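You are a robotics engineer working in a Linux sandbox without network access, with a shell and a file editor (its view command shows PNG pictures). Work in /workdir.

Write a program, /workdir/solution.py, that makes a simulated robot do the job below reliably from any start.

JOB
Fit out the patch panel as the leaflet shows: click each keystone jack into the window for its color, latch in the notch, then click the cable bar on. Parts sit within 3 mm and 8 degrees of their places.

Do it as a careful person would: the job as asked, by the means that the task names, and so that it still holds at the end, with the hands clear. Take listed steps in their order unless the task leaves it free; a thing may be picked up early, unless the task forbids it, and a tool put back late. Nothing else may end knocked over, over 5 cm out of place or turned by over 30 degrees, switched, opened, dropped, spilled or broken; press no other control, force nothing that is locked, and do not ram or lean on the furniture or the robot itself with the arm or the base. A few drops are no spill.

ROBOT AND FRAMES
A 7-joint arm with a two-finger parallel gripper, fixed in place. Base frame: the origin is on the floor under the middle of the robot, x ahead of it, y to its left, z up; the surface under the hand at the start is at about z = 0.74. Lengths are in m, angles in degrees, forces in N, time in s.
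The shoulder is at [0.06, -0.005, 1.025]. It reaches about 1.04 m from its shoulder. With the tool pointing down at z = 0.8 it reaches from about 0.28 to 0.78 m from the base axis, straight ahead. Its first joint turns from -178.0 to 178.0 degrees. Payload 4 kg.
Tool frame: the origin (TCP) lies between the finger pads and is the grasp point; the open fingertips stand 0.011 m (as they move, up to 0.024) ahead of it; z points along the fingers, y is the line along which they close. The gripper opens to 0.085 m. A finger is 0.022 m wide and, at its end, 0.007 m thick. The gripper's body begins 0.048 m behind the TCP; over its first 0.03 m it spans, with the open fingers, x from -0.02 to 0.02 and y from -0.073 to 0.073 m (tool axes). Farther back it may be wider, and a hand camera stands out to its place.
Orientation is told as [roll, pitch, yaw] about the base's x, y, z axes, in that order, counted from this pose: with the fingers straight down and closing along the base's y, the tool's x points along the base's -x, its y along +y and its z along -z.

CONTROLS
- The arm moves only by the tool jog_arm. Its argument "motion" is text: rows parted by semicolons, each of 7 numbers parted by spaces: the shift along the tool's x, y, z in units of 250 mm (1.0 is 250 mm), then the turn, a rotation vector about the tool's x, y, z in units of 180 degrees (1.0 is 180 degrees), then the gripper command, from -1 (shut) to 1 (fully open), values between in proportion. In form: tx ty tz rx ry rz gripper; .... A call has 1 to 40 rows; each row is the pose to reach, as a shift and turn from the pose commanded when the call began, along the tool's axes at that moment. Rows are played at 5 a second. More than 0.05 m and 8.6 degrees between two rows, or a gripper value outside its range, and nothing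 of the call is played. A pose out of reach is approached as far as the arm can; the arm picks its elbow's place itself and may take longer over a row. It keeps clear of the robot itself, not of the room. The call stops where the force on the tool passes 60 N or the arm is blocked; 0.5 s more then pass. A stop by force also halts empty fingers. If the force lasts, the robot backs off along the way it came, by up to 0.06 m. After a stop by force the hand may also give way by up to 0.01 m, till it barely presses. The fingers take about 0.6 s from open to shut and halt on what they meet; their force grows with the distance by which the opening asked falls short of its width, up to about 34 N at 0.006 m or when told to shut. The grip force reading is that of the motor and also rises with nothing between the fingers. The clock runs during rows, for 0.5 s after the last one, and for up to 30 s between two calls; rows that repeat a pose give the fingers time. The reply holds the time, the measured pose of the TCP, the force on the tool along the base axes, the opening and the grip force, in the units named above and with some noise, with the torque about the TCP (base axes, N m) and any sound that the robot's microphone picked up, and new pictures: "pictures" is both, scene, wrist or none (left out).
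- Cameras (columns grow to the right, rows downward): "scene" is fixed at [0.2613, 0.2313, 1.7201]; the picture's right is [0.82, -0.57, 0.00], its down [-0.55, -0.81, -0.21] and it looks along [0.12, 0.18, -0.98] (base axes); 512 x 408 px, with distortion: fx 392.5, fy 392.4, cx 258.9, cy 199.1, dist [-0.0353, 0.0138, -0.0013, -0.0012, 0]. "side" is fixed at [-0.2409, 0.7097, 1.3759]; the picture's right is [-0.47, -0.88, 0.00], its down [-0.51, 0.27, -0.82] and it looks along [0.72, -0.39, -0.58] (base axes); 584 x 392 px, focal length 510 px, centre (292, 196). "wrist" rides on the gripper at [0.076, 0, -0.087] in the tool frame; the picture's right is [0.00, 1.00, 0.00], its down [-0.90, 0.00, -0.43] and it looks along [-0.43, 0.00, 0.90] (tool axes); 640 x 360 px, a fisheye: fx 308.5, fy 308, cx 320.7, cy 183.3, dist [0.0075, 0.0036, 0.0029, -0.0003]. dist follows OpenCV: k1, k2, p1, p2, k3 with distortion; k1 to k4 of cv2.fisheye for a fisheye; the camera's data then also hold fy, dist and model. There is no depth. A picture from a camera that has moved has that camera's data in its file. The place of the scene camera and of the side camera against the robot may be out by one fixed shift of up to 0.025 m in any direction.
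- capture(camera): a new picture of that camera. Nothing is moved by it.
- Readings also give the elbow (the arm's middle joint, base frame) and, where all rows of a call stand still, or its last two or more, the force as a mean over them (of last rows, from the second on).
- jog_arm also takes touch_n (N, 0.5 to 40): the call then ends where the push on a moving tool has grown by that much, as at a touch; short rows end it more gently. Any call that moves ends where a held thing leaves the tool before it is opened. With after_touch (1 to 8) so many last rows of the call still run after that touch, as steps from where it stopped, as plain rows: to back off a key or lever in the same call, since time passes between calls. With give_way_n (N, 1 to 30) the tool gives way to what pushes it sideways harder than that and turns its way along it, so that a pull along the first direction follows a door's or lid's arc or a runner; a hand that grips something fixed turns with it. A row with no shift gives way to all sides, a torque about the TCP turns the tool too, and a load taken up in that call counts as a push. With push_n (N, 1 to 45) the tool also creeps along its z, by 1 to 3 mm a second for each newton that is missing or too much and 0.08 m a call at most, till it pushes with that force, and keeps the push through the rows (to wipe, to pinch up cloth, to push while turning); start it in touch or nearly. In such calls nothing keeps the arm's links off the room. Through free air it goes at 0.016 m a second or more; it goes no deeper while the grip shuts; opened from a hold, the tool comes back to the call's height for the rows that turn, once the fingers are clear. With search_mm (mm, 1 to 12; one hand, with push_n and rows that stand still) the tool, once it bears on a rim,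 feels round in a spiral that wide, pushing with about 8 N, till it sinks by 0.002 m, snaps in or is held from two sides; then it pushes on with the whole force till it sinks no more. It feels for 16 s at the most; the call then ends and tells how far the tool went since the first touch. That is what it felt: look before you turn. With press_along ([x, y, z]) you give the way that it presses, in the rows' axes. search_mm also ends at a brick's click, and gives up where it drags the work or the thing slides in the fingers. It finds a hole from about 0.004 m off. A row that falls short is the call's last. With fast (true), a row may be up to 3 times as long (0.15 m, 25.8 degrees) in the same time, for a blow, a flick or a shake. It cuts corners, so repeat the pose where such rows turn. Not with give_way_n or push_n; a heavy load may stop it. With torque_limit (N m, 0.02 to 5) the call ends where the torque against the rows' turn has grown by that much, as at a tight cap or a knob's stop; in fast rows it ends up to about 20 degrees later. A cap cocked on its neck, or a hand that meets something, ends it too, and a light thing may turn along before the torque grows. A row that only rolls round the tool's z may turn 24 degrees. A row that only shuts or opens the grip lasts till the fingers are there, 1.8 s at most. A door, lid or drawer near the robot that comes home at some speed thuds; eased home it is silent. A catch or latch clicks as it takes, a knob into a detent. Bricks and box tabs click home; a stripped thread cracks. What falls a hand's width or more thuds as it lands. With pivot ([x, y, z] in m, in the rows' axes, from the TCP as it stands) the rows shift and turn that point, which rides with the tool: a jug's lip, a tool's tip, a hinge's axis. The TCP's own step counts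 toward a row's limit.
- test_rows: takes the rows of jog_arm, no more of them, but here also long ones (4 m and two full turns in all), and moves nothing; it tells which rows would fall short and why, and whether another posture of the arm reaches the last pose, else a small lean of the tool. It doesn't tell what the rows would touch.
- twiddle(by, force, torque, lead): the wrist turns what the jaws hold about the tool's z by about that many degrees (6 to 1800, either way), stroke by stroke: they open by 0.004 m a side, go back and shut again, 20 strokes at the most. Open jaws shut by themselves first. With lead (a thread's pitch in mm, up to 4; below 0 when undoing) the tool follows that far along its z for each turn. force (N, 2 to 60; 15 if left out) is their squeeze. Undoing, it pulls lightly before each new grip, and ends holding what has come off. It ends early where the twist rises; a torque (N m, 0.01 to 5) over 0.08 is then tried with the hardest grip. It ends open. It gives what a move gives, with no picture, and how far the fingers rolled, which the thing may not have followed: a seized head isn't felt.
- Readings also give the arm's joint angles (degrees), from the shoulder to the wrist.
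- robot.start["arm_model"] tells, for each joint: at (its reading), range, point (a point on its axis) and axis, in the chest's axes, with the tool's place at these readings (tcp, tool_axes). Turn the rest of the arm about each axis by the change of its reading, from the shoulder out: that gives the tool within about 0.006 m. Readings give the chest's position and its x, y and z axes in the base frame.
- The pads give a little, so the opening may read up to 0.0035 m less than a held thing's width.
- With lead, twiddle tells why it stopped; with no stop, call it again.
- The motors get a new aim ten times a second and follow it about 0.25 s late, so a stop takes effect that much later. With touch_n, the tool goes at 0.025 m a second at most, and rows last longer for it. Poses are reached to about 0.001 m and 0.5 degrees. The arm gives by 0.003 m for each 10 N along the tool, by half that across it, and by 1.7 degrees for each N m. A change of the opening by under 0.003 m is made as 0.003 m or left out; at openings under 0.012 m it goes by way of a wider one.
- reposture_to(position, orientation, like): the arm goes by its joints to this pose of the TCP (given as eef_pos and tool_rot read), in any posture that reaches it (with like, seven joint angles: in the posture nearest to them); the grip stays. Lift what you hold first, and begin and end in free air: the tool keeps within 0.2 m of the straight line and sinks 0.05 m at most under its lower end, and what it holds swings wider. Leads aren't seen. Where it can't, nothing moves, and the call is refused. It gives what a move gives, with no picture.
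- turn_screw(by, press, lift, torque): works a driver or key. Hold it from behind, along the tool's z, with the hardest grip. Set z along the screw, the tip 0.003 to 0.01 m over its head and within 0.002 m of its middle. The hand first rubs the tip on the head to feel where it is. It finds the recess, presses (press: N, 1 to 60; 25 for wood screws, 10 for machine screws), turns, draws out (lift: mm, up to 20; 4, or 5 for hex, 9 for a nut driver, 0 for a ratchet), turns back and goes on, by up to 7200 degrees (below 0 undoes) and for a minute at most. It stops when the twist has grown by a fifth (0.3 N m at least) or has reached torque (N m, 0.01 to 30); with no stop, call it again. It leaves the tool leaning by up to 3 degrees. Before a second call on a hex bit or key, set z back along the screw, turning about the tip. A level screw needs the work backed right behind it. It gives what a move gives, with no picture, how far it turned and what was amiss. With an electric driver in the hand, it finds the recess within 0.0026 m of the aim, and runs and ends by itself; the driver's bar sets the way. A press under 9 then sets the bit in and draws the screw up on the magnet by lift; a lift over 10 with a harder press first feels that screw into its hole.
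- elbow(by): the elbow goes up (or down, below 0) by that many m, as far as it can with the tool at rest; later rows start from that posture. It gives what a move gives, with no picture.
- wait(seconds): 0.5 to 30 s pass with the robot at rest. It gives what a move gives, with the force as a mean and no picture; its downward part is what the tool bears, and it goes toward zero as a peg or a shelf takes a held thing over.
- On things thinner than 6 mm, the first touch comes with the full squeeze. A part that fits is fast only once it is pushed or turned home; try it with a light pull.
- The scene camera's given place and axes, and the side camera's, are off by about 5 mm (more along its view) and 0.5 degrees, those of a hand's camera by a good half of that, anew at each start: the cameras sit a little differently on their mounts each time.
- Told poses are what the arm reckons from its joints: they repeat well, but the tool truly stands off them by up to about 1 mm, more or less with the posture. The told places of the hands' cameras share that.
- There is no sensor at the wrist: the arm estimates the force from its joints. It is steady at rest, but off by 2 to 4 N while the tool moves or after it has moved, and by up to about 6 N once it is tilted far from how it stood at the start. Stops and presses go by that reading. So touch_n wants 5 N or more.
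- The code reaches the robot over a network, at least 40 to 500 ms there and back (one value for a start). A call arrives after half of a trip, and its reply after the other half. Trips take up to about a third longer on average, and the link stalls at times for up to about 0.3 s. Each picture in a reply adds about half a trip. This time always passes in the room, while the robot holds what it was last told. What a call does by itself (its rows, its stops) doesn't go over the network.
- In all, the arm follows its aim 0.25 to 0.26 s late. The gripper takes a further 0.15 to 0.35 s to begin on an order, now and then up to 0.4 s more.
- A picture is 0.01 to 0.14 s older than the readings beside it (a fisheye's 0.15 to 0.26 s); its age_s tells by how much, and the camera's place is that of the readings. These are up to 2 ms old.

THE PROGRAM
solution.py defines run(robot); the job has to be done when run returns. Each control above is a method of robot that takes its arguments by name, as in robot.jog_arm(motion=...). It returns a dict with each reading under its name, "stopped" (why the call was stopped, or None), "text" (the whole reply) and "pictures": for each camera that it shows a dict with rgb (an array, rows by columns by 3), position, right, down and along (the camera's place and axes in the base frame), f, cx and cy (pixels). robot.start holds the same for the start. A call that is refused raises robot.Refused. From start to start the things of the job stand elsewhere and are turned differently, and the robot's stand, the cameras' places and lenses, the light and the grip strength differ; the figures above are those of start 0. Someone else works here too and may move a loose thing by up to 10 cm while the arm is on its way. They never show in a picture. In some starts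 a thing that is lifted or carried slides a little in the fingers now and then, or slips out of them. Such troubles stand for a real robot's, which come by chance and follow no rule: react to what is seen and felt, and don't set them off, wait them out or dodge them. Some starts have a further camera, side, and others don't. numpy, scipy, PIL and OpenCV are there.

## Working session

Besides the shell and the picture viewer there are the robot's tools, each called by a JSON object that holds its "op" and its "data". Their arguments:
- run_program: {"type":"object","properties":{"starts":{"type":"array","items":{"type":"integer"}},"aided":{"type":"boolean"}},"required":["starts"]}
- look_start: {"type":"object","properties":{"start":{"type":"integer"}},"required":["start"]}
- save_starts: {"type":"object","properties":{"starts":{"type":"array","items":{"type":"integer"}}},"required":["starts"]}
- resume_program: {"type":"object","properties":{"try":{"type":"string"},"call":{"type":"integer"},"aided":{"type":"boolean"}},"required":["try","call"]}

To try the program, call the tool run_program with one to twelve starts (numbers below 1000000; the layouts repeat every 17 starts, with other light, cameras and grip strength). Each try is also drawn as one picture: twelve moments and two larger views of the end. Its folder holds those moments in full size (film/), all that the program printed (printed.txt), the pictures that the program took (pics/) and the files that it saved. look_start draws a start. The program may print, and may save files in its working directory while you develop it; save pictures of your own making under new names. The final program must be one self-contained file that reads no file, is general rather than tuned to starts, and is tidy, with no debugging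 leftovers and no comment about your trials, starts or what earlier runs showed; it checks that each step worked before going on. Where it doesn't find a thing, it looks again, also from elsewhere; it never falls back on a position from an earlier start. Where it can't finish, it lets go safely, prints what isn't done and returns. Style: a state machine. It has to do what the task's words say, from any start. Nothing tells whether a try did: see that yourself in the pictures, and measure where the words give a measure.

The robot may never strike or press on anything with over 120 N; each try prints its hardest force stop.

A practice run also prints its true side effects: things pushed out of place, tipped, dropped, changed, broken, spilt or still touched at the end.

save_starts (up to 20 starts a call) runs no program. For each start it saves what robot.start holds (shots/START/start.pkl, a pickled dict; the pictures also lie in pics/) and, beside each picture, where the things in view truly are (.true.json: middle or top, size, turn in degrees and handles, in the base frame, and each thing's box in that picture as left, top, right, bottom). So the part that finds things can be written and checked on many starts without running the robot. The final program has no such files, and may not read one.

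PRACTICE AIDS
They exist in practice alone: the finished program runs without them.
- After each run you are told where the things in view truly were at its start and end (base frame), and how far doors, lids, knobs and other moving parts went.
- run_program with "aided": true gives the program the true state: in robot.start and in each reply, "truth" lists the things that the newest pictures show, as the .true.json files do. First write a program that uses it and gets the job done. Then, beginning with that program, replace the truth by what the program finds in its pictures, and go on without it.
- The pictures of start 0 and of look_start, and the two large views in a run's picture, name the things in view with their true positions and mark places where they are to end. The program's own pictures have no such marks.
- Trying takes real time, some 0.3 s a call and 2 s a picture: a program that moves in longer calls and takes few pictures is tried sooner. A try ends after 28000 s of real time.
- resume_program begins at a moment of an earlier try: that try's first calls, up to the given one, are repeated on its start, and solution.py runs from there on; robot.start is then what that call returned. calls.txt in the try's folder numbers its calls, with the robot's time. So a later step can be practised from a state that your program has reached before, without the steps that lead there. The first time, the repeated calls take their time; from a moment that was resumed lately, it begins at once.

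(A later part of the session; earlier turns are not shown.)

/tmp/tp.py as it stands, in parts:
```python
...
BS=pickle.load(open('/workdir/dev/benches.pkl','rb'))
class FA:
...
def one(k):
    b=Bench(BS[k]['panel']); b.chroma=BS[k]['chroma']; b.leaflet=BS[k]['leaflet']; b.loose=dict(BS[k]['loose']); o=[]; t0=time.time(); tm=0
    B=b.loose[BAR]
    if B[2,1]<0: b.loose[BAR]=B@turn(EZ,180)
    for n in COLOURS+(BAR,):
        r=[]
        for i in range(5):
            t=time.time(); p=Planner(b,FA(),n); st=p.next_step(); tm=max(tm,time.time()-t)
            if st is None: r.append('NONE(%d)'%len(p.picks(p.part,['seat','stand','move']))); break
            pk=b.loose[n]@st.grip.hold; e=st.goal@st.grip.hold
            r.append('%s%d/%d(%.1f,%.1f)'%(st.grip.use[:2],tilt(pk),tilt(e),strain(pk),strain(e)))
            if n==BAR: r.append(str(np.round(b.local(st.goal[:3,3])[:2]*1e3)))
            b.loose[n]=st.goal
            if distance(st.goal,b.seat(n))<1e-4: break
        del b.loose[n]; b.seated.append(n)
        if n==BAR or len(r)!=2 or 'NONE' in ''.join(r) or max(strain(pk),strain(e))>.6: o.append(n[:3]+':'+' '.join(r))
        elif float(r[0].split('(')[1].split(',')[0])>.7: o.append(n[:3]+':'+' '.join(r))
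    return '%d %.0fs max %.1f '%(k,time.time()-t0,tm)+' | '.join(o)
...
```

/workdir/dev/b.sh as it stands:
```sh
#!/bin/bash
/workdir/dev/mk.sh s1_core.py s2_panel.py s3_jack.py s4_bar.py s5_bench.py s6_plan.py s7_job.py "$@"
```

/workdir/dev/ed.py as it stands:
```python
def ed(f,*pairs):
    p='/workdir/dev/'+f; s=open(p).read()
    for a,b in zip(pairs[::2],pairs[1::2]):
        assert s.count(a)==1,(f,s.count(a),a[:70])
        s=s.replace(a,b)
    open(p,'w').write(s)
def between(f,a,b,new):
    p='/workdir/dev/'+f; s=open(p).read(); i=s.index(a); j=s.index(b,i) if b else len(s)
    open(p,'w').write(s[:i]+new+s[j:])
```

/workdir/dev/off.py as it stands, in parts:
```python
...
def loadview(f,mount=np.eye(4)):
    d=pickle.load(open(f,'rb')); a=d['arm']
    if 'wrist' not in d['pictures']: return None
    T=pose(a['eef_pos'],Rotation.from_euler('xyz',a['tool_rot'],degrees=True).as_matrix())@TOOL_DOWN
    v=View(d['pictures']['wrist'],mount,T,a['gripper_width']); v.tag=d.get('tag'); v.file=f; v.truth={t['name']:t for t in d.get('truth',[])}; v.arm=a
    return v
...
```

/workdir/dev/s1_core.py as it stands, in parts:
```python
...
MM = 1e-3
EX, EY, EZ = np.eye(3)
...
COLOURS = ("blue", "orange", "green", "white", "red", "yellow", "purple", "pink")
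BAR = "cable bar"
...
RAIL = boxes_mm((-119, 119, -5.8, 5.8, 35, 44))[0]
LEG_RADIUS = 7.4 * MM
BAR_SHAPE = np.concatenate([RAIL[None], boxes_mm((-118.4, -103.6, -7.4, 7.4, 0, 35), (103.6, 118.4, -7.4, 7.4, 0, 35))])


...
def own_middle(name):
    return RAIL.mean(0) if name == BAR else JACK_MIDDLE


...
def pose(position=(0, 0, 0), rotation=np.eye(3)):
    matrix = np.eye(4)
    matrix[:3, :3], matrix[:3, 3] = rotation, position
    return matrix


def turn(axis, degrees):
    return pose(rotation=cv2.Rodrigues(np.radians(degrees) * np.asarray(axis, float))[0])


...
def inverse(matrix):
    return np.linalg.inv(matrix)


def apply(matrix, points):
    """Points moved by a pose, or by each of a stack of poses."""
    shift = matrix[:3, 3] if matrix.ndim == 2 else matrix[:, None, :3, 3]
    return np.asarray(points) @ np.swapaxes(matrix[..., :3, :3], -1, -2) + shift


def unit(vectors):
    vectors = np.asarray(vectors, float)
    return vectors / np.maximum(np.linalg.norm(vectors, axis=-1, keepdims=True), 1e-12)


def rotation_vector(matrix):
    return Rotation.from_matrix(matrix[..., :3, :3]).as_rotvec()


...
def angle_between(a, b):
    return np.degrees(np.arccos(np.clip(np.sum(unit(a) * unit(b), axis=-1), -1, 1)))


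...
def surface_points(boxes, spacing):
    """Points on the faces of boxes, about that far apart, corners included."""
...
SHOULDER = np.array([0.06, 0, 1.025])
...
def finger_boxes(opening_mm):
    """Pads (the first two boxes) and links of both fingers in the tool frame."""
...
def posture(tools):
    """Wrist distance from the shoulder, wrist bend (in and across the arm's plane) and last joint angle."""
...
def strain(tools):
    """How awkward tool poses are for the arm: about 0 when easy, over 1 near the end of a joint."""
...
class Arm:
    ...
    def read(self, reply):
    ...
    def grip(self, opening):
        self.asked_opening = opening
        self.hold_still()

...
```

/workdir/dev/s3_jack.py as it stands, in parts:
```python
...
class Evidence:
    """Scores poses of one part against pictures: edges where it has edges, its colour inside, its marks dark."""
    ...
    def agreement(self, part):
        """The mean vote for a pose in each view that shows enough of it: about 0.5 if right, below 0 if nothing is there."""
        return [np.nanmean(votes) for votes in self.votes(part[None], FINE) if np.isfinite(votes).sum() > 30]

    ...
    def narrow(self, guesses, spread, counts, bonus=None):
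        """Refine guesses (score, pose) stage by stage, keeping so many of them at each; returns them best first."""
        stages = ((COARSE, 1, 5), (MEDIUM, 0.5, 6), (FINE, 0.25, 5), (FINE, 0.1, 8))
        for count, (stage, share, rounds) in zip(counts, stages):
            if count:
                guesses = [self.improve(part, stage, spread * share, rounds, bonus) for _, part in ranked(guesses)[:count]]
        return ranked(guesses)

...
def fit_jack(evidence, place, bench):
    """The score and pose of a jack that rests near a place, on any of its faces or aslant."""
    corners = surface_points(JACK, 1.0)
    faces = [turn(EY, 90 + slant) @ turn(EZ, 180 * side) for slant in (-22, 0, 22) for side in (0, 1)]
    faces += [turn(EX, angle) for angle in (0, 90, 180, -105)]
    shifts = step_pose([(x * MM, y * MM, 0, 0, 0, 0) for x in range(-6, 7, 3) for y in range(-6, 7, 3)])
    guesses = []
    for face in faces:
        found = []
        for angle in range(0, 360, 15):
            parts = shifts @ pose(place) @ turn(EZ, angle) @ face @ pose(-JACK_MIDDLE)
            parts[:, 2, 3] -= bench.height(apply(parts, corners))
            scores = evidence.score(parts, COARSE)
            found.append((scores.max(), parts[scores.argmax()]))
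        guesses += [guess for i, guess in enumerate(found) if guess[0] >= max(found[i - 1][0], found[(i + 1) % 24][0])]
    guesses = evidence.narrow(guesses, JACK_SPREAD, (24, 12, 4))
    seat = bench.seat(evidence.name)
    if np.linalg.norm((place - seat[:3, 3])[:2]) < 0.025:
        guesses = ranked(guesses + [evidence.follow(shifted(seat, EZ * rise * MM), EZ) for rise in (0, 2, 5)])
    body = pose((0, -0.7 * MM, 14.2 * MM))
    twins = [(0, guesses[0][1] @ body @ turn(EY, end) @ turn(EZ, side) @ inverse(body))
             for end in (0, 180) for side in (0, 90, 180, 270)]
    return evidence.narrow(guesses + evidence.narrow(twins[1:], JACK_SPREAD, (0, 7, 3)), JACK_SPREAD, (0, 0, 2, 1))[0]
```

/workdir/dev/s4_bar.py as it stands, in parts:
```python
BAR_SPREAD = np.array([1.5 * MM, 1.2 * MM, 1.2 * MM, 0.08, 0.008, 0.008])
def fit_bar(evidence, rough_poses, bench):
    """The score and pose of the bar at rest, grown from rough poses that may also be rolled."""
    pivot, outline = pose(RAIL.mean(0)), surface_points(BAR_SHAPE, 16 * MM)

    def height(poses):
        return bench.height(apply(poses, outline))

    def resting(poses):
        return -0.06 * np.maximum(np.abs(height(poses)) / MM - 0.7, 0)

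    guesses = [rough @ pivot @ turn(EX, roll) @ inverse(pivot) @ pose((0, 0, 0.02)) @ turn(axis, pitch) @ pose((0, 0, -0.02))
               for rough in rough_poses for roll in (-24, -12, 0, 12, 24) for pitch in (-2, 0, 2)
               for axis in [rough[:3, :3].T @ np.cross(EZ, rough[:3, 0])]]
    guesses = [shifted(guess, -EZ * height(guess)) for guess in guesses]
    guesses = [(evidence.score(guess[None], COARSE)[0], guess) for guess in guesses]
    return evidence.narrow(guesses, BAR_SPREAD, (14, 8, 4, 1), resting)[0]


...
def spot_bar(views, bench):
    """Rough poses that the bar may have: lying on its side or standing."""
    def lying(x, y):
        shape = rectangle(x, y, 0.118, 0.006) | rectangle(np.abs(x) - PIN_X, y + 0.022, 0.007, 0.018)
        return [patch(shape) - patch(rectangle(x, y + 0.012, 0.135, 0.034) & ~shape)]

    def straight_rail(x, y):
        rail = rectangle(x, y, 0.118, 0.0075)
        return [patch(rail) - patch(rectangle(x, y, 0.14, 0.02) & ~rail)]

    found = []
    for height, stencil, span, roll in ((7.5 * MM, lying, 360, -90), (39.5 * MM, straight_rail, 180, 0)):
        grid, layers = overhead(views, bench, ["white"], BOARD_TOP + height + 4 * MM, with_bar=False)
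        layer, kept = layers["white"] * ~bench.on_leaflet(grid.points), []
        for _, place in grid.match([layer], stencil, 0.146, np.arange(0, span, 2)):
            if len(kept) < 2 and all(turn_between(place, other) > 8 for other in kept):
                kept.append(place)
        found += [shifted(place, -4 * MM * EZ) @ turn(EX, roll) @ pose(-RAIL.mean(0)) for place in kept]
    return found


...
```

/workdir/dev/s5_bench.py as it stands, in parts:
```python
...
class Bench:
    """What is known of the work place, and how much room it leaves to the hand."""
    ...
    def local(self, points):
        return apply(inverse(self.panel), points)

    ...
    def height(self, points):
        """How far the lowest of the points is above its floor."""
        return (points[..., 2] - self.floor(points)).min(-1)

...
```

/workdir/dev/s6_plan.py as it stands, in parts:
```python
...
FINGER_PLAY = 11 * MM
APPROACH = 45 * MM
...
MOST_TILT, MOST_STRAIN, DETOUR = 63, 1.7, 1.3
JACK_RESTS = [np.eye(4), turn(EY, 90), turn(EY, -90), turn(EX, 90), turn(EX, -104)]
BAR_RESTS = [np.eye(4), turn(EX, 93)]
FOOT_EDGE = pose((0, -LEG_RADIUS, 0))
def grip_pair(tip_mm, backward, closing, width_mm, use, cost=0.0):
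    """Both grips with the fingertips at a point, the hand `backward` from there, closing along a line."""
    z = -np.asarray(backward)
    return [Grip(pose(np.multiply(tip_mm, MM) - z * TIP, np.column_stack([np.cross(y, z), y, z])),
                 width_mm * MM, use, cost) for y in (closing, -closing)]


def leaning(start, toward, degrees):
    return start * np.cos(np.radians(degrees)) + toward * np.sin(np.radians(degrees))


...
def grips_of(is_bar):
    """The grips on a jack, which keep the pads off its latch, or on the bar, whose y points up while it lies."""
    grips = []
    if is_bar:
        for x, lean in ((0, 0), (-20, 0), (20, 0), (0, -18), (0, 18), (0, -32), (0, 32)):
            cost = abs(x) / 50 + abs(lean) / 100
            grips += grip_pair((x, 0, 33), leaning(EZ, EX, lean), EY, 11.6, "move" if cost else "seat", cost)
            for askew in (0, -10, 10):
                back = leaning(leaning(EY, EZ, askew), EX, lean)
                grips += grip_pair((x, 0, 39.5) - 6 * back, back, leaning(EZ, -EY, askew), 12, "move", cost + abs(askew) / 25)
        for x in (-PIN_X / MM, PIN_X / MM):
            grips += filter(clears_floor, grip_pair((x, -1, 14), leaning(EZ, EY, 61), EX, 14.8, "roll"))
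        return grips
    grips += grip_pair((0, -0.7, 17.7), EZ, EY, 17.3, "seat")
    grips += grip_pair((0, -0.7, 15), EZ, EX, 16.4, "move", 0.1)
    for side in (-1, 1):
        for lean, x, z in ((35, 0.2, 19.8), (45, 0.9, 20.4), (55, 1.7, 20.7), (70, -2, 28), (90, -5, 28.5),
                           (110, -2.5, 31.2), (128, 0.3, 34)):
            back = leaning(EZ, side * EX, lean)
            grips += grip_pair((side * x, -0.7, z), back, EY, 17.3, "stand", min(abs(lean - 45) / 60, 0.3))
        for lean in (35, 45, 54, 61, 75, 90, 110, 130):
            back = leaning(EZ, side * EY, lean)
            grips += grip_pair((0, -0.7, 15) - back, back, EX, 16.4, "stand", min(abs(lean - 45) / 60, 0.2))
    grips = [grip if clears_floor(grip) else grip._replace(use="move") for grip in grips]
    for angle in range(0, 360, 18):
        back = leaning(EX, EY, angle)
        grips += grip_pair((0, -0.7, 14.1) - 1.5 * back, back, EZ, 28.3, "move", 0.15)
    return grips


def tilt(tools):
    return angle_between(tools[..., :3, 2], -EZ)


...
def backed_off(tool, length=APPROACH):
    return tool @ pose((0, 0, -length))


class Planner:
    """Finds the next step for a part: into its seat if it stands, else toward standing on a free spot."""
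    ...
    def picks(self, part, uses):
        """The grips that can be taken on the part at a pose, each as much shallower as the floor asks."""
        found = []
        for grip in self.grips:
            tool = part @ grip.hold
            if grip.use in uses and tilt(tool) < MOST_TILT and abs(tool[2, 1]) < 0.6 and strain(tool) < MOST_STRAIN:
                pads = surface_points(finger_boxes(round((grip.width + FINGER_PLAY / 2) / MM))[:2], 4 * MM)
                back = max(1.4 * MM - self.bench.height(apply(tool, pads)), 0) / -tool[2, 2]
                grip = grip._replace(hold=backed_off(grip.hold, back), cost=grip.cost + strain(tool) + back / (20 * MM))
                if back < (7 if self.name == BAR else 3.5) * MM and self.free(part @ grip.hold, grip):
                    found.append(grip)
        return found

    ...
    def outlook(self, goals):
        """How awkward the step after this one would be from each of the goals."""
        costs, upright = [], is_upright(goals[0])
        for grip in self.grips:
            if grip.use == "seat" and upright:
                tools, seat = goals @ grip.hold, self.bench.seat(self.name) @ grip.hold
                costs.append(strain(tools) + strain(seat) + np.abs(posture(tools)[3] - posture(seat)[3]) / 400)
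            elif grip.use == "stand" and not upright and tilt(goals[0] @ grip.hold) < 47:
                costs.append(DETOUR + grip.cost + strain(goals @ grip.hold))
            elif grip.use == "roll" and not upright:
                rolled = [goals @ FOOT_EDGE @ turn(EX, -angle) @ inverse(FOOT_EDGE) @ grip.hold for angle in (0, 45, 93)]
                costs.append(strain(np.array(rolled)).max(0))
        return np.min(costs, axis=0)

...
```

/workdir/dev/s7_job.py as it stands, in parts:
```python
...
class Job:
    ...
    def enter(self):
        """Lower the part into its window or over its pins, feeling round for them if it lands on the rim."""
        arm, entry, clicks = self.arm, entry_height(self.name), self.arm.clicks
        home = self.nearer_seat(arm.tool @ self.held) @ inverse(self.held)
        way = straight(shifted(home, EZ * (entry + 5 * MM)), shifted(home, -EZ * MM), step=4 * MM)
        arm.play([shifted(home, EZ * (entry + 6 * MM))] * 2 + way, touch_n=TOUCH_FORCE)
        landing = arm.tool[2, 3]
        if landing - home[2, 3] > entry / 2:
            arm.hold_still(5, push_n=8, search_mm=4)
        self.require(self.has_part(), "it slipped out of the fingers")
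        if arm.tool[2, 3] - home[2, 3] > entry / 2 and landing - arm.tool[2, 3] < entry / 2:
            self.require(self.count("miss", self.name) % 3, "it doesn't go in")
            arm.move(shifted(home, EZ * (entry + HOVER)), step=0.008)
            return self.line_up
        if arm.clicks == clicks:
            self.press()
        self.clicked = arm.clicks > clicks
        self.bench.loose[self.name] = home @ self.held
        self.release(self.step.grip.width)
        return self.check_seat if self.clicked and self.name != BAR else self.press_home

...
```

View /workdir/runs/021_start0/roll.png

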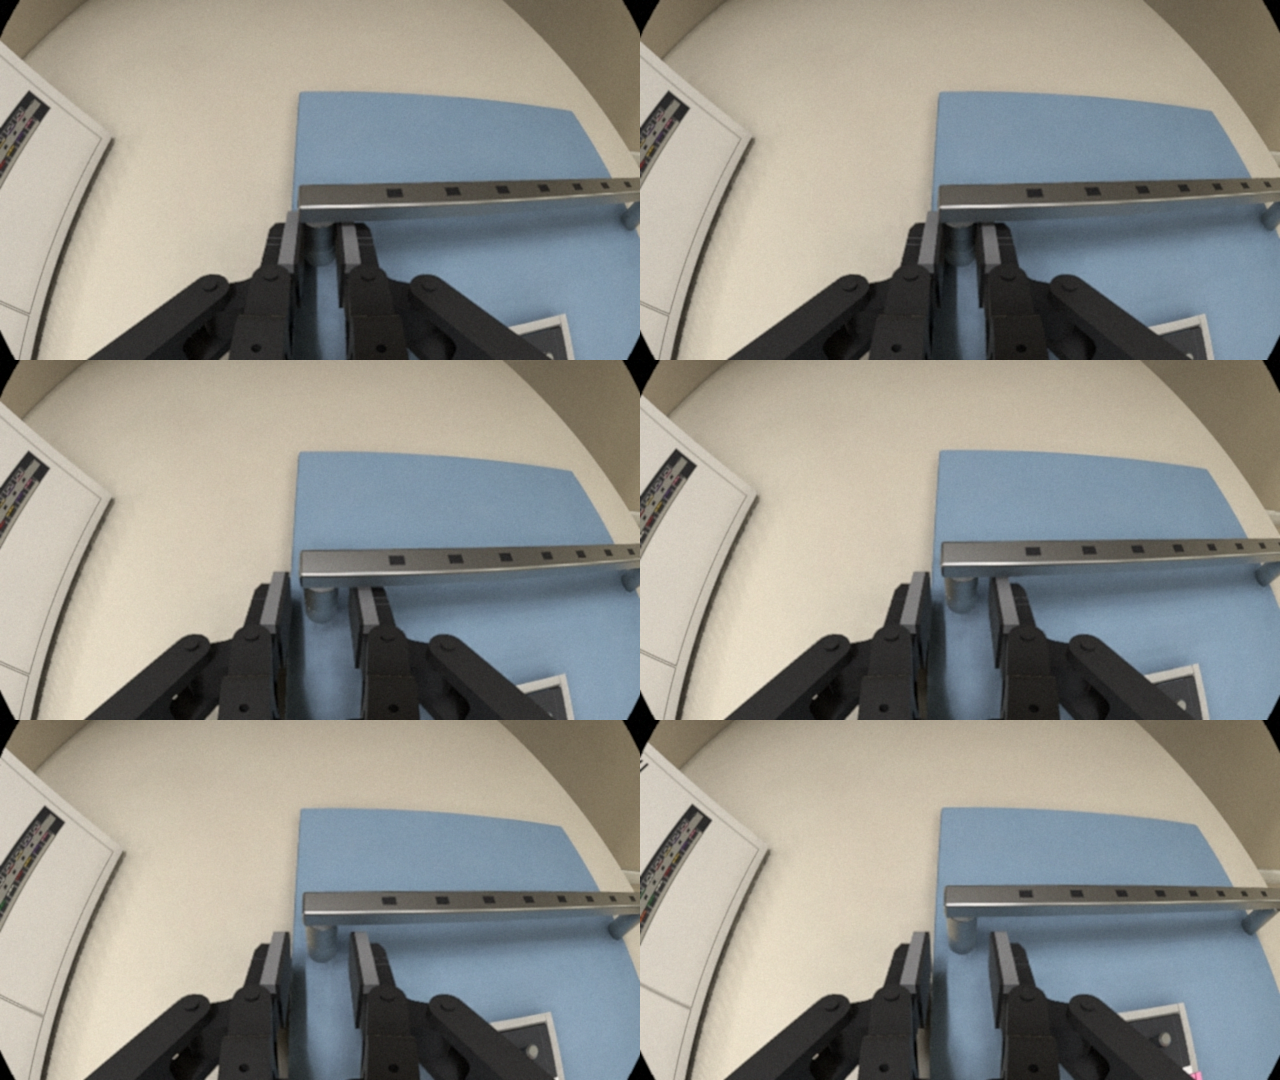

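```bash
cd /workdir/dev; cat > /tmp/r1.py <<'EOF'
exec(open('/workdir/dev/off.py').read())
st=pickle.load(open('/workdir/runs/019_start0/c0061.pkl','rb'))['state']
b=Bench(st['bench']['panel']); b.__dict__.update(st['bench'])
s=st['step']; goal=s[3]; start=s[2]; hold=s[1][0]
print('start local',b.local(start[:3,3]),np.degrees(rotation_vector(inverse(b.panel)@start)))
for run in ('020_start0','021_start0'):
  for f in sorted(glob.glob(f'/workdir/runs/{run}/c0*.pkl')):
    v=loadview(f,st['mount']); 
    exp=v.tool@inverse(hold) if v.opening<.02 else goal
    ev=Evidence(BAR,[v],b,apply(exp,own_middle(BAR)))
    gs=[(0,exp@pose((0,0,.02))@turn(EX,a)@pose((0,0,-.02))) for a in (-16,-8,0,8,16)]
    sc,p=ev.narrow(gs,BAR_SPREAD,(5,5,3,1))[0]
    d=inverse(exp)@p
    print(f[-9:],'%.2f'%sc,np.round(ev.agreement(p),2),'rail',np.round((apply(d,own_middle(BAR))-own_middle(BAR))*1e3,1),'foot',np.round(d[:3,3]*1e3,1),np.round(np.degrees(rotation_vector(d)),1),'abs tilt %.1f'%angle_between(p[:3,2],EZ),'tool',np.round(b.local(v.tool[:3,3])*1e3,1),'%.1f'%tilt(v.tool))
EOF
OMP_NUM_THREADS=1 python /tmp/r1.py
```

```text
start local [ 0.1871 -0.0154 -0.002 ] [71.6298 71.2626 67.6256]
c0004.pkl 0.75 [0.46] rail [-0.7  2.1  0.9] foot [-0.8  5.7  1. ] [ 5.2  0.1 -0.3] abs tilt 98.1 tool [214.3  96.4  16. ] 31.9
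c0006.pkl 0.75 [0.45] rail [-1.2 -0.7  0.7] foot [-1.4  3.2  0.9] [5.8 0.3 0.7] abs tilt 79.4 tool [203.7  95.7  25.2] 12.6
c0008.pkl 0.66 [0.4] rail [-0.4 -1.2  0.7] foot [-0.5  2.9  0.9] [6. 0. 1.] abs tilt 59.9 tool [192.8  94.9  29.4] 7.1
c0010.pkl 0.66 [0.38] rail [-1.7 -2.5 -1.3] foot [-2.1  3.1 -0.9] [8.1 0.5 0.9] abs tilt 42.3 tool [178.4  96.2  28.7] 26.8
c0012.pkl 0.80 [0.45] rail [-1.5 -2.5 -1.2] foot [-1.7  7.7  0.2] [15.   0.2  0.8] abs tilt 29.3 tool [167.3  96.   22.8] 46.7
c0014.pkl 0.82 [0.47] rail [-0.7 -1.8 -0.7] foot [-0.7  1.8 -0.6] [ 5.3 -0.   1.1] abs tilt 5.6 tool [159.8  95.1  16.9] 60.7
c0005.pkl 0.82 [0.47] rail [-0.6 -3.4 -0.8] foot [-0.6  0.6 -0.6] [ 5.8 -0.2  1.6] abs tilt 5.9 tool [159.1  95.1  17. ] 60.9
c0007.pkl 0.83 [0.47] rail [-0.8 -3.4 -1. ] foot [-0.8  0.3 -0.8] [ 5.5 -0.1  1.6] abs tilt 5.7 tool [159.1  94.9  17. ] 60.8
c0009.pkl 0.84 [0.44] rail [-1.8  0.5  1.1] foot [-1.9  0.3  1.1] [-0.4  0.1  0.8] abs tilt 0.4 tool [159.1  94.9  17. ] 60.8
c0011.pkl 0.87 [0.44] rail [-1.9  0.6  1.1] foot [-1.9  0.5  1.1] [-0.1  0.1  0.9] abs tilt 0.1 tool [152.6  95.2  20.6] 60.8
c0013.pkl 0.95 [0.44] rail [-2.   0.4  0.6] foot [-2.1  0.2  0.6] [-0.3  0.2  0.8] abs tilt 0.4 tool [144.9  95.1  24.6] 60.8
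c0015.pkl 0.97 [0.42] rail [-1.9  0.7  0.8] foot [-2.1  0.3  0.9] [-0.6  0.3  0.7] abs tilt 0.7 tool [138.1  95.6  28.8] 60.8
```

```bash
cd /workdir/dev; cat > /tmp/e2.py <<'EOF'
exec(open('/workdir/dev/ed.py').read())
ed('s1_core.py','LEG_RADIUS = 7.4 * MM\n','LEG_RADIUS = 7.4 * MM\nLYING_ROLL = 99  # on its side it rests on the rail, with its feet in the air\n')
ed('s6_plan.py','turn(EX, 93)]','turn(EX, LYING_ROLL)]','for angle in (0, 45, 93)]','for angle in (0, 50, LYING_ROLL)]',
 'grip_pair((x, -1, 14), leaning','grip_pair((x, -2, 13), leaning')
ed('s4_bar.py','lying, 360, -90)','lying, 360, -LYING_ROLL)','for roll in (-24, -12, 0, 12, 24)','for roll in (-16, -8, 0, 8, 16)')
ed('s7_job.py','if self.clicked and self.name != BAR else','if self.clicked else')
EOF
python /tmp/e2.py; OMP_NUM_THREADS=1 python /tmp/tp.py; cat /tmp/t2.py
```

```text
0 11s max 1.6 blu:mo0/0(0.0,0.0) st45/45(0.0,0.2) se0/0(0.0,0.0) | gre:mo18/17(0.0,0.1) st45/45(0.0,0.2) se0/0(0.0,0.0) | whi:mo1/0(0.0,0.0) st45/45(0.0,0.2) se0/0(0.0,0.0) | red:mo39/53(1.1,0.4) st45/45(0.3,0.0) se0/0(0.0,0.0) | yel:mo16/17(0.0,0.0) mo34/54(0.1,0.0) se0/0(0.0,0.0) | pur:mo18/17(0.0,0.0) st45/45(0.2,0.0) se0/0(0.0,0.0) | cab:mo2/8(0.4,0.0) [185. -15.] ro37/61(0.0,1.0) [177. -15.] se0/0(0.0,0.0) [0. 0.]
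1 6s max 0.7 blu:mo35/36(0.0,0.0) st35/55(0.1,0.3) se0/0(0.1,0.0) | gre:mo36/36(0.0,0.0) st45/45(0.0,0.2) se0/0(0.0,0.0) | whi:mo18/17(0.0,0.0) st45/45(0.0,0.2) se0/0(0.1,0.0) | cab:mo2/8(0.0,0.0) [245. -15.] ro38/61(0.0,0.7) [237. -15.] se0/0(0.0,0.0) [-0.  0.]
2 8s max 1.7 gre:mo18/17(0.0,0.0) st45/44(0.3,0.0) se0/0(0.0,0.0) | whi:NONE(0) | pur:mo0/0(0.0,0.0) st45/45(0.0,0.2) se0/0(0.0,0.0) | pin:mo17/17(0.0,0.0) st45/44(0.3,0.0) se0/0(0.0,0.0) | cab:se0/0(0.3,0.0) [ 0. -0.]
3 9s max 1.9 blu:mo0/0(0.0,0.0) mo35/54(0.7,0.0) se0/0(0.0,0.0) | ora:mo7/19(0.1,0.1) st35/54(0.0,0.4) se0/0(0.0,0.0) | red:mo4/0(0.0,0.0) st45/45(0.0,0.2) se0/0(0.0,0.0) | pin:mo21/36(0.0,0.0) st45/45(0.0,0.2) se0/0(0.0,0.0) | cab:se0/0(0.0,0.0) [0. 0.]
4 7s max 0.7 gre:mo0/0(0.0,0.0) st45/45(0.0,0.3) se0/0(0.0,0.0) | red:mo18/18(0.0,0.0) st45/45(0.0,0.2) se0/0(0.0,0.0) | yel:mo18/18(0.0,0.0) st45/45(0.0,0.3) se0/0(0.0,0.0) | cab:mo9/0(0.0,0.0) [185. -15.] ro38/61(0.3,0.4) [177. -15.] se0/0(0.0,0.0) [0. 0.]
5 6s max 0.8 gre:mo35/35(0.0,0.0) st45/45(0.0,0.3) se0/0(0.0,0.0) | red:mo1/0(0.0,0.0) st35/54(0.0,0.4) se0/0(0.0,0.0) | cab:mo9/0(0.1,0.0) [215. -15.] ro38/61(0.3,0.5) [207. -15.] se0/0(0.0,0.0) [0. 0.]
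6 6s max 1.1 blu:NONE(0) | ora:mo32/17(0.1,0.0) st45/44(0.0,0.2) se0/0(0.0,0.0) | pur:mo36/36(0.1,0.0) st45/44(0.1,0.0) se0/0(0.0,0.0) | cab:mo6/0(0.9,0.0) [185. -15.] ro37/61(0.0,0.9) [177. -15.] se0/0(0.0,0.0) [0. 0.]
7 7s max 2.1 cab:se0/0(0.0,0.0) [ 0. -0.]
8 10s max 1.1 blu:mo0/0(0.0,0.0) st45/45(0.0,0.2) se0/0(0.1,0.0) | ora:mo1/0(0.0,0.0) st45/45(0.0,0.2) se0/0(0.0,0.0) | whi:mo0/0(0.0,0.0) st45/45(0.5,0.0) se0/0(0.0,0.0) | red:mo17/18(0.0,0.0) st45/45(0.2,0.0) se0/0(0.0,0.0) | yel:mo1/0(0.0,0.0) st45/45(0.4,0.0) se0/0(0.0,0.0) | pur:mo0/0(0.0,0.0) st45/45(0.0,0.2) se0/0(0.0,0.0) | cab:mo0/8(0.2,0.0) [185. -15.] ro38/61(0.0,0.9) [177. -15.] se0/0(0.0,0.0) [0. 0.]
9 6s max 1.0 cab:mo28/8(24.3,0.0) [185. -15.] ro38/61(0.0,0.6) [177. -15.] se0/0(0.0,0.0) [ 0. -0.]
10 6s max 0.9 ora:mo18/18(0.0,0.0) st45/45(0.0,0.2) se0/0(0.0,0.0) | whi:mo35/36(0.0,0.0) st45/45(0.1,0.0) se0/0(0.0,0.0) | red:NONE(0) | pur:mo19/37(0.6,0.0) st45/45(0.0,0.3) se0/0(0.0,0.0) | cab:mo1/8(0.1,0.0) [185. -15.] ro38/61(0.0,0.9) [177. -15.] se0/0(0.0,0.0) [0. 0.]
11 7s max 1.7 blu:mo35/54(1.1,0.0) se0/0(0.0,0.0) | ora:mo17/17(0.0,0.0) st45/45(0.2,0.0) se0/0(0.0,0.0) | red:st35/54(0.8,0.3) se0/0(0.0,0.0) | pur:mo0/0(0.0,0.0) st45/45(0.0,0.2) se0/0(0.0,0.0) | cab:mo6/0(4.5,0.0) [185. -15.] ro38/61(1.6,0.6) [177. -15.] se0/0(0.0,0.0) [-0.  0.]
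12 6s max 0.8 blu:mo0/0(0.1,0.0) st45/45(0.5,0.0) se0/0(0.0,0.0) | whi:mo18/17(0.0,0.0) st45/45(0.0,0.2) se0/0(0.0,0.0) | pur:mo37/36(0.1,0.0) st45/45(0.0,0.0) se0/0(0.0,0.0) | cab:se0/0(0.1,0.0) [ 0. -0.]
13 10s max 2.0 ora:mo0/0(0.0,0.0) st45/45(0.0,0.2) se0/0(0.0,0.0) | whi:mo18/17(0.0,0.0) st45/45(0.0,0.2) se0/0(0.0,0.0) | pin:mo0/0(0.0,0.0) st45/45(0.0,0.4) se0/0(0.0,0.0) | cab:mo7/8(0.0,0.0) [185. -15.] ro38/61(0.4,0.4) [177. -15.] se0/0(0.0,0.0) [0. 0.]
14 8s max 1.6 ora:mo27/36(0.6,0.1) st45/44(0.1,0.0) se0/0(0.0,0.0) | red:mo35/54(0.9,0.0) se0/0(0.0,0.0) | yel:mo19/19(0.0,0.0) mo34/54(0.1,0.0) se0/0(0.0,0.0) | cab:se0/0(0.2,0.0) [-0.  0.]
15 10s max 2.0 blu:mo26/25(0.0,0.0) st43/61(0.0,0.3) se0/0(0.0,0.0) | whi:st45/45(1.0,0.0) se0/0(0.0,0.0) | yel:mo0/0(0.0,0.0) st45/45(0.0,0.2) se0/0(0.0,0.0) | pur:mo23/36(0.0,0.0) st45/45(0.1,0.0) se0/0(0.0,0.0) | cab:mo0/8(0.0,0.0) [215. -15.] ro38/61(0.0,0.6) [207. -15.] se0/0(0.0,0.0) [ 0. -0.]
16 9s max 2.4 ora:mo8/19(0.1,0.0) st45/45(0.0,0.2) se0/0(0.0,0.0) | red:mo19/19(0.0,0.0) st45/45(0.0,0.2) se0/0(0.0,0.0) | pur:mo0/0(0.0,0.0) st45/45(0.0,0.2) se0/0(0.0,0.0) | cab:mo4/0(0.2,0.0) [245. -15.] ro38/61(0.1,0.5) [237. -15.] se0/0(0.0,0.0) [0. 0.]
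exec(open('/workdir/dev/off.py').read())
from multiprocessing import Pool
cv2.setNumThreads(1)
def one(k):
    o=[str(k)]
    vs,cal=loadrun(RUNS[k]); P=cal['panel']; b=Bench(P); sv=[v for v in vs if v.tag in('over','survey','cal')]
    T=pickle.load(open(RUNS[k]+'/truth.pkl','rb'))
    b.chroma=board_chroma(sv,P)
    f=f'/tmp/rough{k}.pkl'
    if not os.path.exists(f): b.leaflet=spot_leaflet(sv,b); pickle.dump(spot_bar(sv,b),open(f,'wb'))
    rough=pickle.load(open(f,'rb')); t0=time.time()
    ev=Evidence(BAR,sv,b,P[:3,3]); s,B=fit_bar(ev,rough,b); tb=T[BAR]; off=P[:3,3]-T['patch panel']['centre']
    def rep(s,B): return '%.2f %s tilt %.1f yaw %.1f'%(s,np.round((apply(B,(0,0,.022))-tb['centre']-off)*1e3,1),angle_between(B[:3,2],EZ)-tb['tilt'],(yaw(B)-tb['yaw']+90)%180-90)
    o.append('%d'%tb['tilt']); o.append(rep(s,B))
    w=[v for v in vs if v.tag=='bar']; s,B=fit_bar(Evidence(BAR,w,b,P[:3,3]),[B],b); o.append(rep(s,B))
    return ' | '.join(o)+' %.1f'%(time.time()-t0),B
if __name__=='__main__':
    R=Pool(2).map(one,range(17)); pickle.dump([r[1] for r in R],open('/tmp/bf.pkl','wb'))
    for r in R: print(r[0])
```

```bash
cd /workdir/dev; cat > /tmp/tq2.py <<'EOF'
exec(open('/tmp/tp.py').read().split('def one')[0])
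for k,n in ((9,BAR),(11,BAR),(6,BAR),(10,'red'),(2,'white'),(6,'blue'),(0,'red'),(11,'blue'),(15,'white')):
    b=Bench(BS[k]['panel']); b.chroma=BS[k]['chroma']; b.leaflet=BS[k]['leaflet']; b.loose=dict(BS[k]['loose'])
    for c in COLOURS:
        if c==n: break
        del b.loose[c]; b.seated.append(c)
    p=Planner(b,FA(),n); P=p.part; m=apply(P,own_middle(n)); rad=unit((m-SHOULDER)*(1,1,0))
    print(k,n,'dist %.3f'%np.hypot(*(m-SHOULDER)[:2]),'local',np.round(b.local(m)*1e3),'axes in (rad,tan,up)',np.round(np.array([rad,np.cross(EZ,rad),EZ])@P[:3,:3],2).T.tolist())
    rows=[]
    for g in p.grips:
        t=P@g.hold
        if tilt(t)<MOST_TILT and abs(t[2,1])<.6:
            pads = surface_points(finger_boxes(round((g.width + FINGER_PLAY / 2) / MM))[:2], 4 * MM)
            back = max(1.4 * MM - b.height(apply(t, pads)), 0) / -t[2, 2]; t=backed_off(t,back)
            room=b.room([backed_off(t,l) for l in np.linspace(0,APPROACH,4)],g.width+FINGER_PLAY,n)
            rows.append((float(strain(t)),'   %s w%.0f tilt %.0f ycl %.2f span %.3f strain %.1f back %.1f room %.1f'%(g.use,g.width*1e3,tilt(t),t[2,1],posture(t)[0],strain(t),back*1e3,room*1e3)))
    for r in sorted(rows)[:7]: print(r[1])
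EOF
OMP_NUM_THREADS=1 python /tmp/tq2.py
```

```text
9 cable bar dist 0.599 local [ 34. 137. -11.] axes in (rad,tan,up) [[0.14, 0.99, 0.0], [0.15, -0.02, 0.99], [0.98, -0.14, -0.16]]
   move w12 tilt 1 ycl 0.02 span 0.593 strain 0.0 back 0.2 room 3.5
   move w12 tilt 1 ycl 0.02 span 0.595 strain 0.0 back 0.2 room 2.0
   move w12 tilt 1 ycl 0.02 span 0.599 strain 0.0 back 0.2 room 0.9
   move w12 tilt 18 ycl -0.02 span 0.589 strain 0.0 back 3.4 room 3.7
   move w12 tilt 18 ycl 0.02 span 0.618 strain 0.0 back 3.4 room 2.9
   move w12 tilt 32 ycl -0.02 span 0.595 strain 0.0 back 6.0 room 4.0
   move w12 tilt 1 ycl -0.02 span 0.593 strain 0.0 back 0.2 room 3.5
11 cable bar dist 0.697 local [ 79. 148. -11.] axes in (rad,tan,up) [[0.15, 0.99, 0.0], [0.15, -0.02, 0.99], [0.98, -0.15, -0.16]]
   move w12 tilt 18 ycl -0.02 span 0.684 strain 0.4 back 3.5 room 4.0
   move w12 tilt 18 ycl 0.02 span 0.684 strain 0.4 back 3.5 room 4.0
   move w12 tilt 32 ycl -0.02 span 0.688 strain 0.4 back 6.0 room 4.0
   move w12 tilt 1 ycl 0.02 span 0.690 strain 0.5 back 0.2 room 4.1
   move w12 tilt 1 ycl -0.02 span 0.690 strain 0.5 back 0.2 room 4.1
   move w12 tilt 32 ycl 0.02 span 0.688 strain 0.5 back 6.0 room 4.0
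   move w12 tilt 1 ycl 0.02 span 0.693 strain 0.5 back 0.2 room 4.1
6 cable bar dist 0.678 local [131. 124.  -8.] axes in (rad,tan,up) [[0.26, 0.97, 0.0], [0.15, -0.04, 0.99], [0.95, -0.26, -0.16]]
   move w12 tilt 32 ycl -0.02 span 0.650 strain 0.1 back 11.8 room 4.0
   move w12 tilt 18 ycl -0.02 span 0.655 strain 0.1 back 8.6 room 4.0
   move w12 tilt 18 ycl 0.02 span 0.655 strain 0.1 back 8.6 room 4.0
   move w12 tilt 32 ycl 0.02 span 0.650 strain 0.1 back 11.8 room 4.0
   move w12 tilt 1 ycl 0.02 span 0.670 strain 0.2 back 5.1 room 4.1
   move w12 tilt 1 ycl -0.02 span 0.670 strain 0.3 back 5.1 room 4.1
   move w12 tilt 1 ycl 0.02 span 0.675 strain 0.3 back 5.1 room 4.1
10 red dist 0.803 local [-225.  121.   -6.] axes in (rad,tan,up) [[0.22, -0.16, 0.96], [-0.7, -0.71, 0.04], [0.68, -0.68, -0.27]]
   move w28 tilt 53 ycl -0.27 span 0.697 strain 0.6 back 6.2 room 3.6
   move w28 tilt 53 ycl 0.27 span 0.697 strain 0.6 back 6.2 room -10.8
   move w17 tilt 22 ycl 0.04 span 0.740 strain 7.8 back 0.0 room 5.7
   move w17 tilt 22 ycl -0.04 span 0.740 strain 8.1 back 0.0 room 5.7
   move w28 tilt 37 ycl -0.27 span 0.748 strain 13.7 back 1.7 room 3.7
   move w28 tilt 37 ycl 0.27 span 0.748 strain 13.9 back 1.7 room 3.7
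   move w17 tilt 5 ycl 0.04 span 0.807 strain 122.6 back 0.0 room 7.1
2 white dist 0.720 local [-61. 117.  -5.] axes in (rad,tan,up) [[0.45, -0.06, 0.89], [0.67, 0.69, -0.29], [-0.6, 0.72, 0.35]]
   move w28 tilt 57 ycl 0.35 span 0.604 strain 0.0 back 7.7 room -26.6
   move w28 tilt 57 ycl -0.35 span 0.604 strain 0.1 back 7.7 room -10.3
   move w28 tilt 41 ycl -0.35 span 0.659 strain 0.1 back 2.7 room -3.7
   stand w17 tilt 37 ycl 0.29 span 0.666 strain 0.2 back 0.0 room -5.6
   move w28 tilt 41 ycl 0.35 span 0.659 strain 0.2 back 2.7 room -3.7
   stand w17 tilt 37 ycl -0.29 span 0.666 strain 0.3 back 0.0 room -5.6
   stand w17 tilt 29 ycl 0.29 span 0.700 strain 0.6 back 0.0 room -0.5
6 blue dist 0.638 local [ 1. 50. -2.] axes in (rad,tan,up) [[-0.0, 0.01, 1.0], [1.0, 0.04, 0.0], [-0.04, 1.0, -0.01]]
   move w28 tilt 18 ycl 0.01 span 0.536 strain 0.0 back 0.0 room -1.8
   move w28 tilt 0 ycl 0.01 span 0.640 strain 0.0 back 0.0 room -0.2
   move w17 tilt 0 ycl -0.00 span 0.640 strain 0.0 back 8.2 room 4.2
   move w17 tilt 0 ycl 0.00 span 0.640 strain 0.0 back 8.2 room 4.2
   stand w17 tilt 20 ycl 0.00 span 0.647 strain 0.1 back 9.6 room 4.2
   move w17 tilt 20 ycl -0.00 span 0.649 strain 0.1 back 7.4 room 2.3
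   move w17 tilt 20 ycl -0.00 span 0.647 strain 0.1 back 9.6 room 4.2
0 red dist 0.754 local [-256.  134.   -7.] axes in (rad,tan,up) [[0.59, -0.81, 0.01], [-0.2, -0.16, -0.97], [0.78, 0.57, -0.26]]
   move w16 tilt 25 ycl 0.01 span 0.645 strain 0.1 back 0.0 room 2.5
   move w16 tilt 25 ycl -0.01 span 0.645 strain 0.3 back 0.0 room 2.5
   move w28 tilt 56 ycl -0.26 span 0.686 strain 0.4 back 7.0 room -9.3
   move w28 tilt 56 ycl 0.26 span 0.686 strain 0.4 back 7.0 room 3.6
   move w28 tilt 39 ycl 0.26 span 0.721 strain 1.0 back 2.2 room 3.7
   move w28 tilt 39 ycl -0.26 span 0.721 strain 1.1 back 2.2 room 3.7
   move w16 tilt 5 ycl 0.01 span 0.732 strain 3.3 back 0.0 room 5.4
11 blue dist 0.580 local [210.  15.  -2.] axes in (rad,tan,up) [[0.0, 0.01, 1.0], [0.9, -0.44, 0.0], [0.44, 0.9, -0.01]]
   move w17 tilt 1 ycl 0.00 span 0.590 strain 0.0 back 0.0 room 3.5
   move w17 tilt 19 ycl 0.00 span 0.546 strain 0.0 back 0.0 room 3.4
   move w17 tilt 37 ycl -0.00 span 0.525 strain 0.0 back 0.0 room 3.4
   move w28 tilt 1 ycl 0.01 span 0.584 strain 0.0 back 0.0 room 11.5
   move w17 tilt 19 ycl -0.00 span 0.546 strain 0.0 back 0.0 room 3.4
   move w28 tilt 18 ycl 0.01 span 0.493 strain 0.0 back 0.0 room 8.1
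   stand w17 tilt 21 ycl 0.00 span 0.649 strain 0.1 back 0.0 room 4.8
15 white dist 0.582 local [-261. -115.   -1.] axes in (rad,tan,up) [[-0.0, -0.01, 1.0], [-0.44, 0.9, 0.01], [-0.9, -0.44, -0.01]]
   move w17 tilt 1 ycl -0.01 span 0.572 strain 0.0 back 0.0 room 7.1
   move w28 tilt 1 ycl -0.01 span 0.585 strain 0.0 back 0.0 room 11.8
   move w28 tilt 18 ycl -0.01 span 0.546 strain 0.0 back 0.0 room 8.5
   move w28 tilt 36 ycl 0.01 span 0.525 strain 0.0 back 0.0 room 5.5
   move w28 tilt 54 ycl 0.01 span 0.526 strain 0.0 back 2.0 room -1.1
   move w28 tilt 18 ycl 0.01 span 0.546 strain 0.0 back 0.0 room 8.5
   move w17 tilt 20 ycl -0.01 span 0.472 strain 0.0 back 0.0 room 6.3
```

```bash
cd /workdir/dev; cat > /tmp/e3.py <<'EOF'
exec(open('/workdir/dev/ed.py').read())
ed('s6_plan.py','if back < (7 if self.name == BAR else 3.5) * MM and','if back < (7 if self.name == BAR or grip.width > 25 * MM else 3.5) * MM and',
'for angle in range(0, 360, 18):\n        back = leaning(EX, EY','for angle in range(0, 360, 15):\n        back = leaning(EX, EY',
'for lean in (35, 45, 54, 61, 75, 90, 110, 130):','for lean in (20, 35, 45, 54, 61, 75, 90, 105, 120, 135):')
EOF
python /tmp/e3.py; sed -i 's/pk=b.loose\[n\]@st.grip.hold/pk=st.start@st.grip.hold/' /tmp/tp.py; OMP_NUM_THREADS=1 python /tmp/tp.py | grep -E "NONE|^10 " | cut -c1-300; ./b.sh dbg.py
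```

```text
2 9s max 1.9 gre:mo15/14(0.0,0.0) st45/44(0.3,0.0) se0/0(0.0,0.0) | whi:NONE(0) | pur:mo0/0(0.0,0.0) st45/45(0.0,0.2) se0/0(0.0,0.0) | pin:mo29/29(0.0,0.0) st45/44(0.1,0.0) se0/0(0.0,0.0) | cab:se0/0(0.4,0.0) [ 0. -0.]
6 7s max 1.1 blu:NONE(0) | ora:mo6/19(0.0,0.0) st45/44(0.0,0.2) se0/0(0.0,0.0) | pur:mo30/29(0.0,0.0) st45/44(0.1,0.0) se0/0(0.0,0.0) | cab:mo0/0(0.3,0.0) [185. -15.] ro38/61(0.0,0.9) [177. -15.] se0/0(0.0,0.0) [0. 0.]
10 8s max 1.2 ora:mo15/14(0.1,0.0) st45/45(0.0,0.2) se0/0(0.0,0.0) | whi:mo29/30(0.0,0.0) st45/45(0.1,0.0) se0/0(0.0,0.0) | red:mo45/44(1.0,0.1) st45/45(0.0,0.0) se0/0(0.0,0.0) | pur:mo55/30(0.1,0.0) st45/44(0.0,0.3) se0/0(0.0,0.0) | cab:mo8/8(0.0,0.0) [185. -15.] ro38/61(0.0,0.9) [177. -15.] se0/0(
```

{"op": "run_program", "data": {"starts": [18,19,23,27]}}

```text
start 18: the program ran to its end; ended at 1058 s after 509 calls; force stops 0; side effects: none; picture: runs/022_start18/film.png
truly, at the start (base frame, m): blue keystone middle [0.222, 0.293, 0.756], turned 87.0 degrees; orange keystone middle [-0.013, 0.571, 0.756], turned 105.0 degrees; green keystone middle [0.304, 0.209, 0.756], turned -7.0 degrees; white keystone middle [0.152, 0.621, 0.756], turned -99.0 degrees; red keystone middle [0.082, 0.729, 0.756], turned 159.0 degrees; yellow keystone middle [0.291, 0.34, 0.756], turned -176.0 degrees; purple keystone middle [0.03, 0.771, 0.756], turned 148.0 degrees; pink keystone middle [0.429, 0.375, 0.756], turned 173.0 degrees; cable bar middle [0.32, 0.552, 0.753], turned -7.0 degrees; panel leaflet middle [0.543, 0.677, 0.873], turned -33.0 degrees
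truly, at the end (base frame, m): blue keystone middle [0.125, 0.57, 0.766], turned -45.0 degrees; orange keystone middle [0.142, 0.553, 0.766], turned -45.0 degrees; green keystone middle [0.159, 0.536, 0.766], turned -45.0 degrees; white keystone middle [0.176, 0.519, 0.766], turned -45.0 degrees; red keystone middle [0.193, 0.503, 0.766], turned -45.0 degrees; yellow keystone middle [0.21, 0.486, 0.766], turned -45.0 degrees; purple keystone middle [0.227, 0.469, 0.766], turned -46.0 degrees; pink keystone middle [0.244, 0.452, 0.766], turned -45.0 degrees; cable bar middle [0.184, 0.51, 0.781], turned 135.0 degrees; patch panel middle [0.184, 0.51, 0.759], turned -45.0 degrees; panel kit board middle [0.173, 0.499, 0.748], turned -45.0 degrees; panel leaflet middle [0.543, 0.677, 0.873], turned -33.0 degrees
orange: stopped in row 19: the held thing left the tool; the commanded pose is now the measured one
white: stopped in row 3: the held thing left the tool; the commanded pose is now the measured one
cable bar: stopped in row 3: the held thing left the tool; the commanded pose is now the measured one
All eight jacks and the cable bar are clicked in.
calls 509 clock 1057.8 cpu 70

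start 19: the program ran to its end; ended at 973 s after 448 calls; force stops 0; side effects: none; picture: runs/022_start19/film.png
truly, at the start (base frame, m): blue keystone middle [0.571, 0.294, 0.756], turned -1.0 degrees; orange keystone middle [0.361, 0.426, 0.756], turned 17.0 degrees; green keystone middle [0.648, 0.262, 0.756], turned 146.0 degrees; white keystone middle [0.506, 0.566, 0.753], turned 45.0 degrees; red keystone middle [0.346, 0.626, 0.756], turned 36.0 degrees; yellow keystone middle [0.608, 0.354, 0.756], turned 18.0 degrees; purple keystone middle [0.264, 0.414, 0.751], turned -139.0 degrees; pink keystone middle [0.722, 0.305, 0.756], turned 119.0 degrees; cable bar middle [0.521, 0.493, 0.77], turned -45.0 degrees; panel kit board middle [0.456, 0.428, 0.748], turned -45.0 degrees
truly, at the end (base frame, m): blue keystone middle [0.409, 0.499, 0.766], turned -45.0 degrees; orange keystone middle [0.426, 0.482, 0.766], turned -45.0 degrees; green keystone middle [0.443, 0.465, 0.766], turned -45.0 degrees; white keystone middle [0.459, 0.448, 0.766], turned -45.0 degrees; red keystone middle [0.476, 0.431, 0.766], turned -45.0 degrees; yellow keystone middle [0.493, 0.414, 0.766], turned -45.0 degrees; purple keystone middle [0.51, 0.397, 0.766], turned -45.0 degrees; pink keystone middle [0.527, 0.38, 0.766], turned -46.0 degrees; cable bar middle [0.467, 0.439, 0.781], turned -45.0 degrees; patch panel middle [0.467, 0.439, 0.759], turned -45.0 degrees; panel kit board middle [0.456, 0.428, 0.748], turned -45.0 degrees; panel leaflet middle [0.685, 0.641, 0.873], turned -53.0 degrees
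yellow: row 1 steps farther than a row can; nothing moved
All eight jacks and the cable bar are clicked in.
calls 447 clock 972.8 cpu 64

start 23: the program ran to its end; ended at 1146 s after 544 calls; force stops 0; side effects: none; picture: runs/022_start23/film.png
truly, at the start (base frame, m): blue keystone middle [0.327, 0.58, 0.756], turned -18.0 degrees; orange keystone middle [0.194, 0.432, 0.754], turned -135.0 degrees; green keystone middle [0.397, 0.257, 0.756], turned -60.0 degrees; white keystone middle [0.107, 0.533, 0.756], turned -104.0 degrees; red keystone middle [0.16, 0.545, 0.756], turned 2.0 degrees; yellow keystone middle [0.355, 0.553, 0.756], turned 53.0 degrees; purple keystone middle [0.183, 0.758, 0.756], turned 162.0 degrees; pink keystone middle [0.431, 0.354, 0.756], turned -41.0 degrees; cable bar middle [0.457, 0.531, 0.755], turned 128.0 degrees
truly, at the end (base frame, m): blue keystone middle [0.231, 0.605, 0.766], turned -45.0 degrees; orange keystone middle [0.248, 0.588, 0.766], turned -45.0 degrees; green keystone middle [0.265, 0.571, 0.766], turned -45.0 degrees; white keystone middle [0.282, 0.554, 0.766], turned -45.0 degrees; red keystone middle [0.299, 0.538, 0.766], turned -45.0 degrees; yellow keystone middle [0.316, 0.521, 0.766], turned -45.0 degrees; purple keystone middle [0.333, 0.504, 0.766], turned -45.0 degrees; pink keystone middle [0.35, 0.487, 0.766], turned -45.0 degrees; cable bar middle [0.29, 0.545, 0.781], turned 135.0 degrees; patch panel middle [0.29, 0.545, 0.759], turned -45.0 degrees; panel kit board middle [0.279, 0.534, 0.748], turned -45.0 degrees; panel leaflet middle [0.543, 0.719, 0.873], turned -35.0 degrees
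white: it has shifted in the fingers
yellow: stopped in row 12: the held thing left the tool; the commanded pose is now the measured one
All eight jacks and the cable bar are clicked in.
calls 544 clock 1145.4 cpu 87

start 27: the program ran to its end; ended at 1045 s after 504 calls; force stops 0; side effects: none; picture: runs/022_start27/film.png
truly, at the start (base frame, m): blue keystone middle [0.298, 0.353, 0.756], turned -78.0 degrees; orange keystone middle [0.208, 0.722, 0.756], turned -6.0 degrees; green keystone middle [0.411, 0.247, 0.756], turned -51.0 degrees; white keystone middle [0.19, 0.686, 0.756], turned -67.0 degrees; red keystone middle [0.217, 0.788, 0.753], turned 41.0 degrees; yellow keystone middle [0.344, 0.328, 0.756], turned -47.0 degrees; purple keystone middle [0.337, 0.665, 0.754], turned 45.0 degrees; pink keystone middle [0.343, 0.278, 0.753], turned -135.0 degrees; cable bar middle [0.438, 0.544, 0.754], turned -18.0 degrees; panel kit board middle [0.279, 0.534, 0.748], turned -45.0 degrees; patch panel middle [0.29, 0.544, 0.759], turned -45.0 degrees
truly, at the end (base frame, m): blue keystone middle [0.231, 0.606, 0.766], turned -45.0 degrees; orange keystone middle [0.248, 0.589, 0.766], turned -45.0 degrees; green keystone middle [0.265, 0.572, 0.766], turned -45.0 degrees; white keystone middle [0.282, 0.555, 0.766], turned -45.0 degrees; red keystone middle [0.299, 0.538, 0.766], turned -45.0 degrees; yellow keystone middle [0.316, 0.521, 0.766], turned -45.0 degrees; purple keystone middle [0.333, 0.504, 0.766], turned -45.0 degrees; pink keystone middle [0.35, 0.487, 0.766], turned -45.0 degrees; cable bar middle [0.29, 0.546, 0.781], turned 135.0 degrees; patch panel middle [0.29, 0.546, 0.759], turned -45.0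 degrees; panel kit board middle [0.279, 0.534, 0.748], turned -45.0 degrees; panel leaflet middle [0.611, 0.758, 0.873], turned -36.0 degrees
All eight jacks and the cable bar are clicked in.
calls 504 clock 1044.8 cpu 82
```

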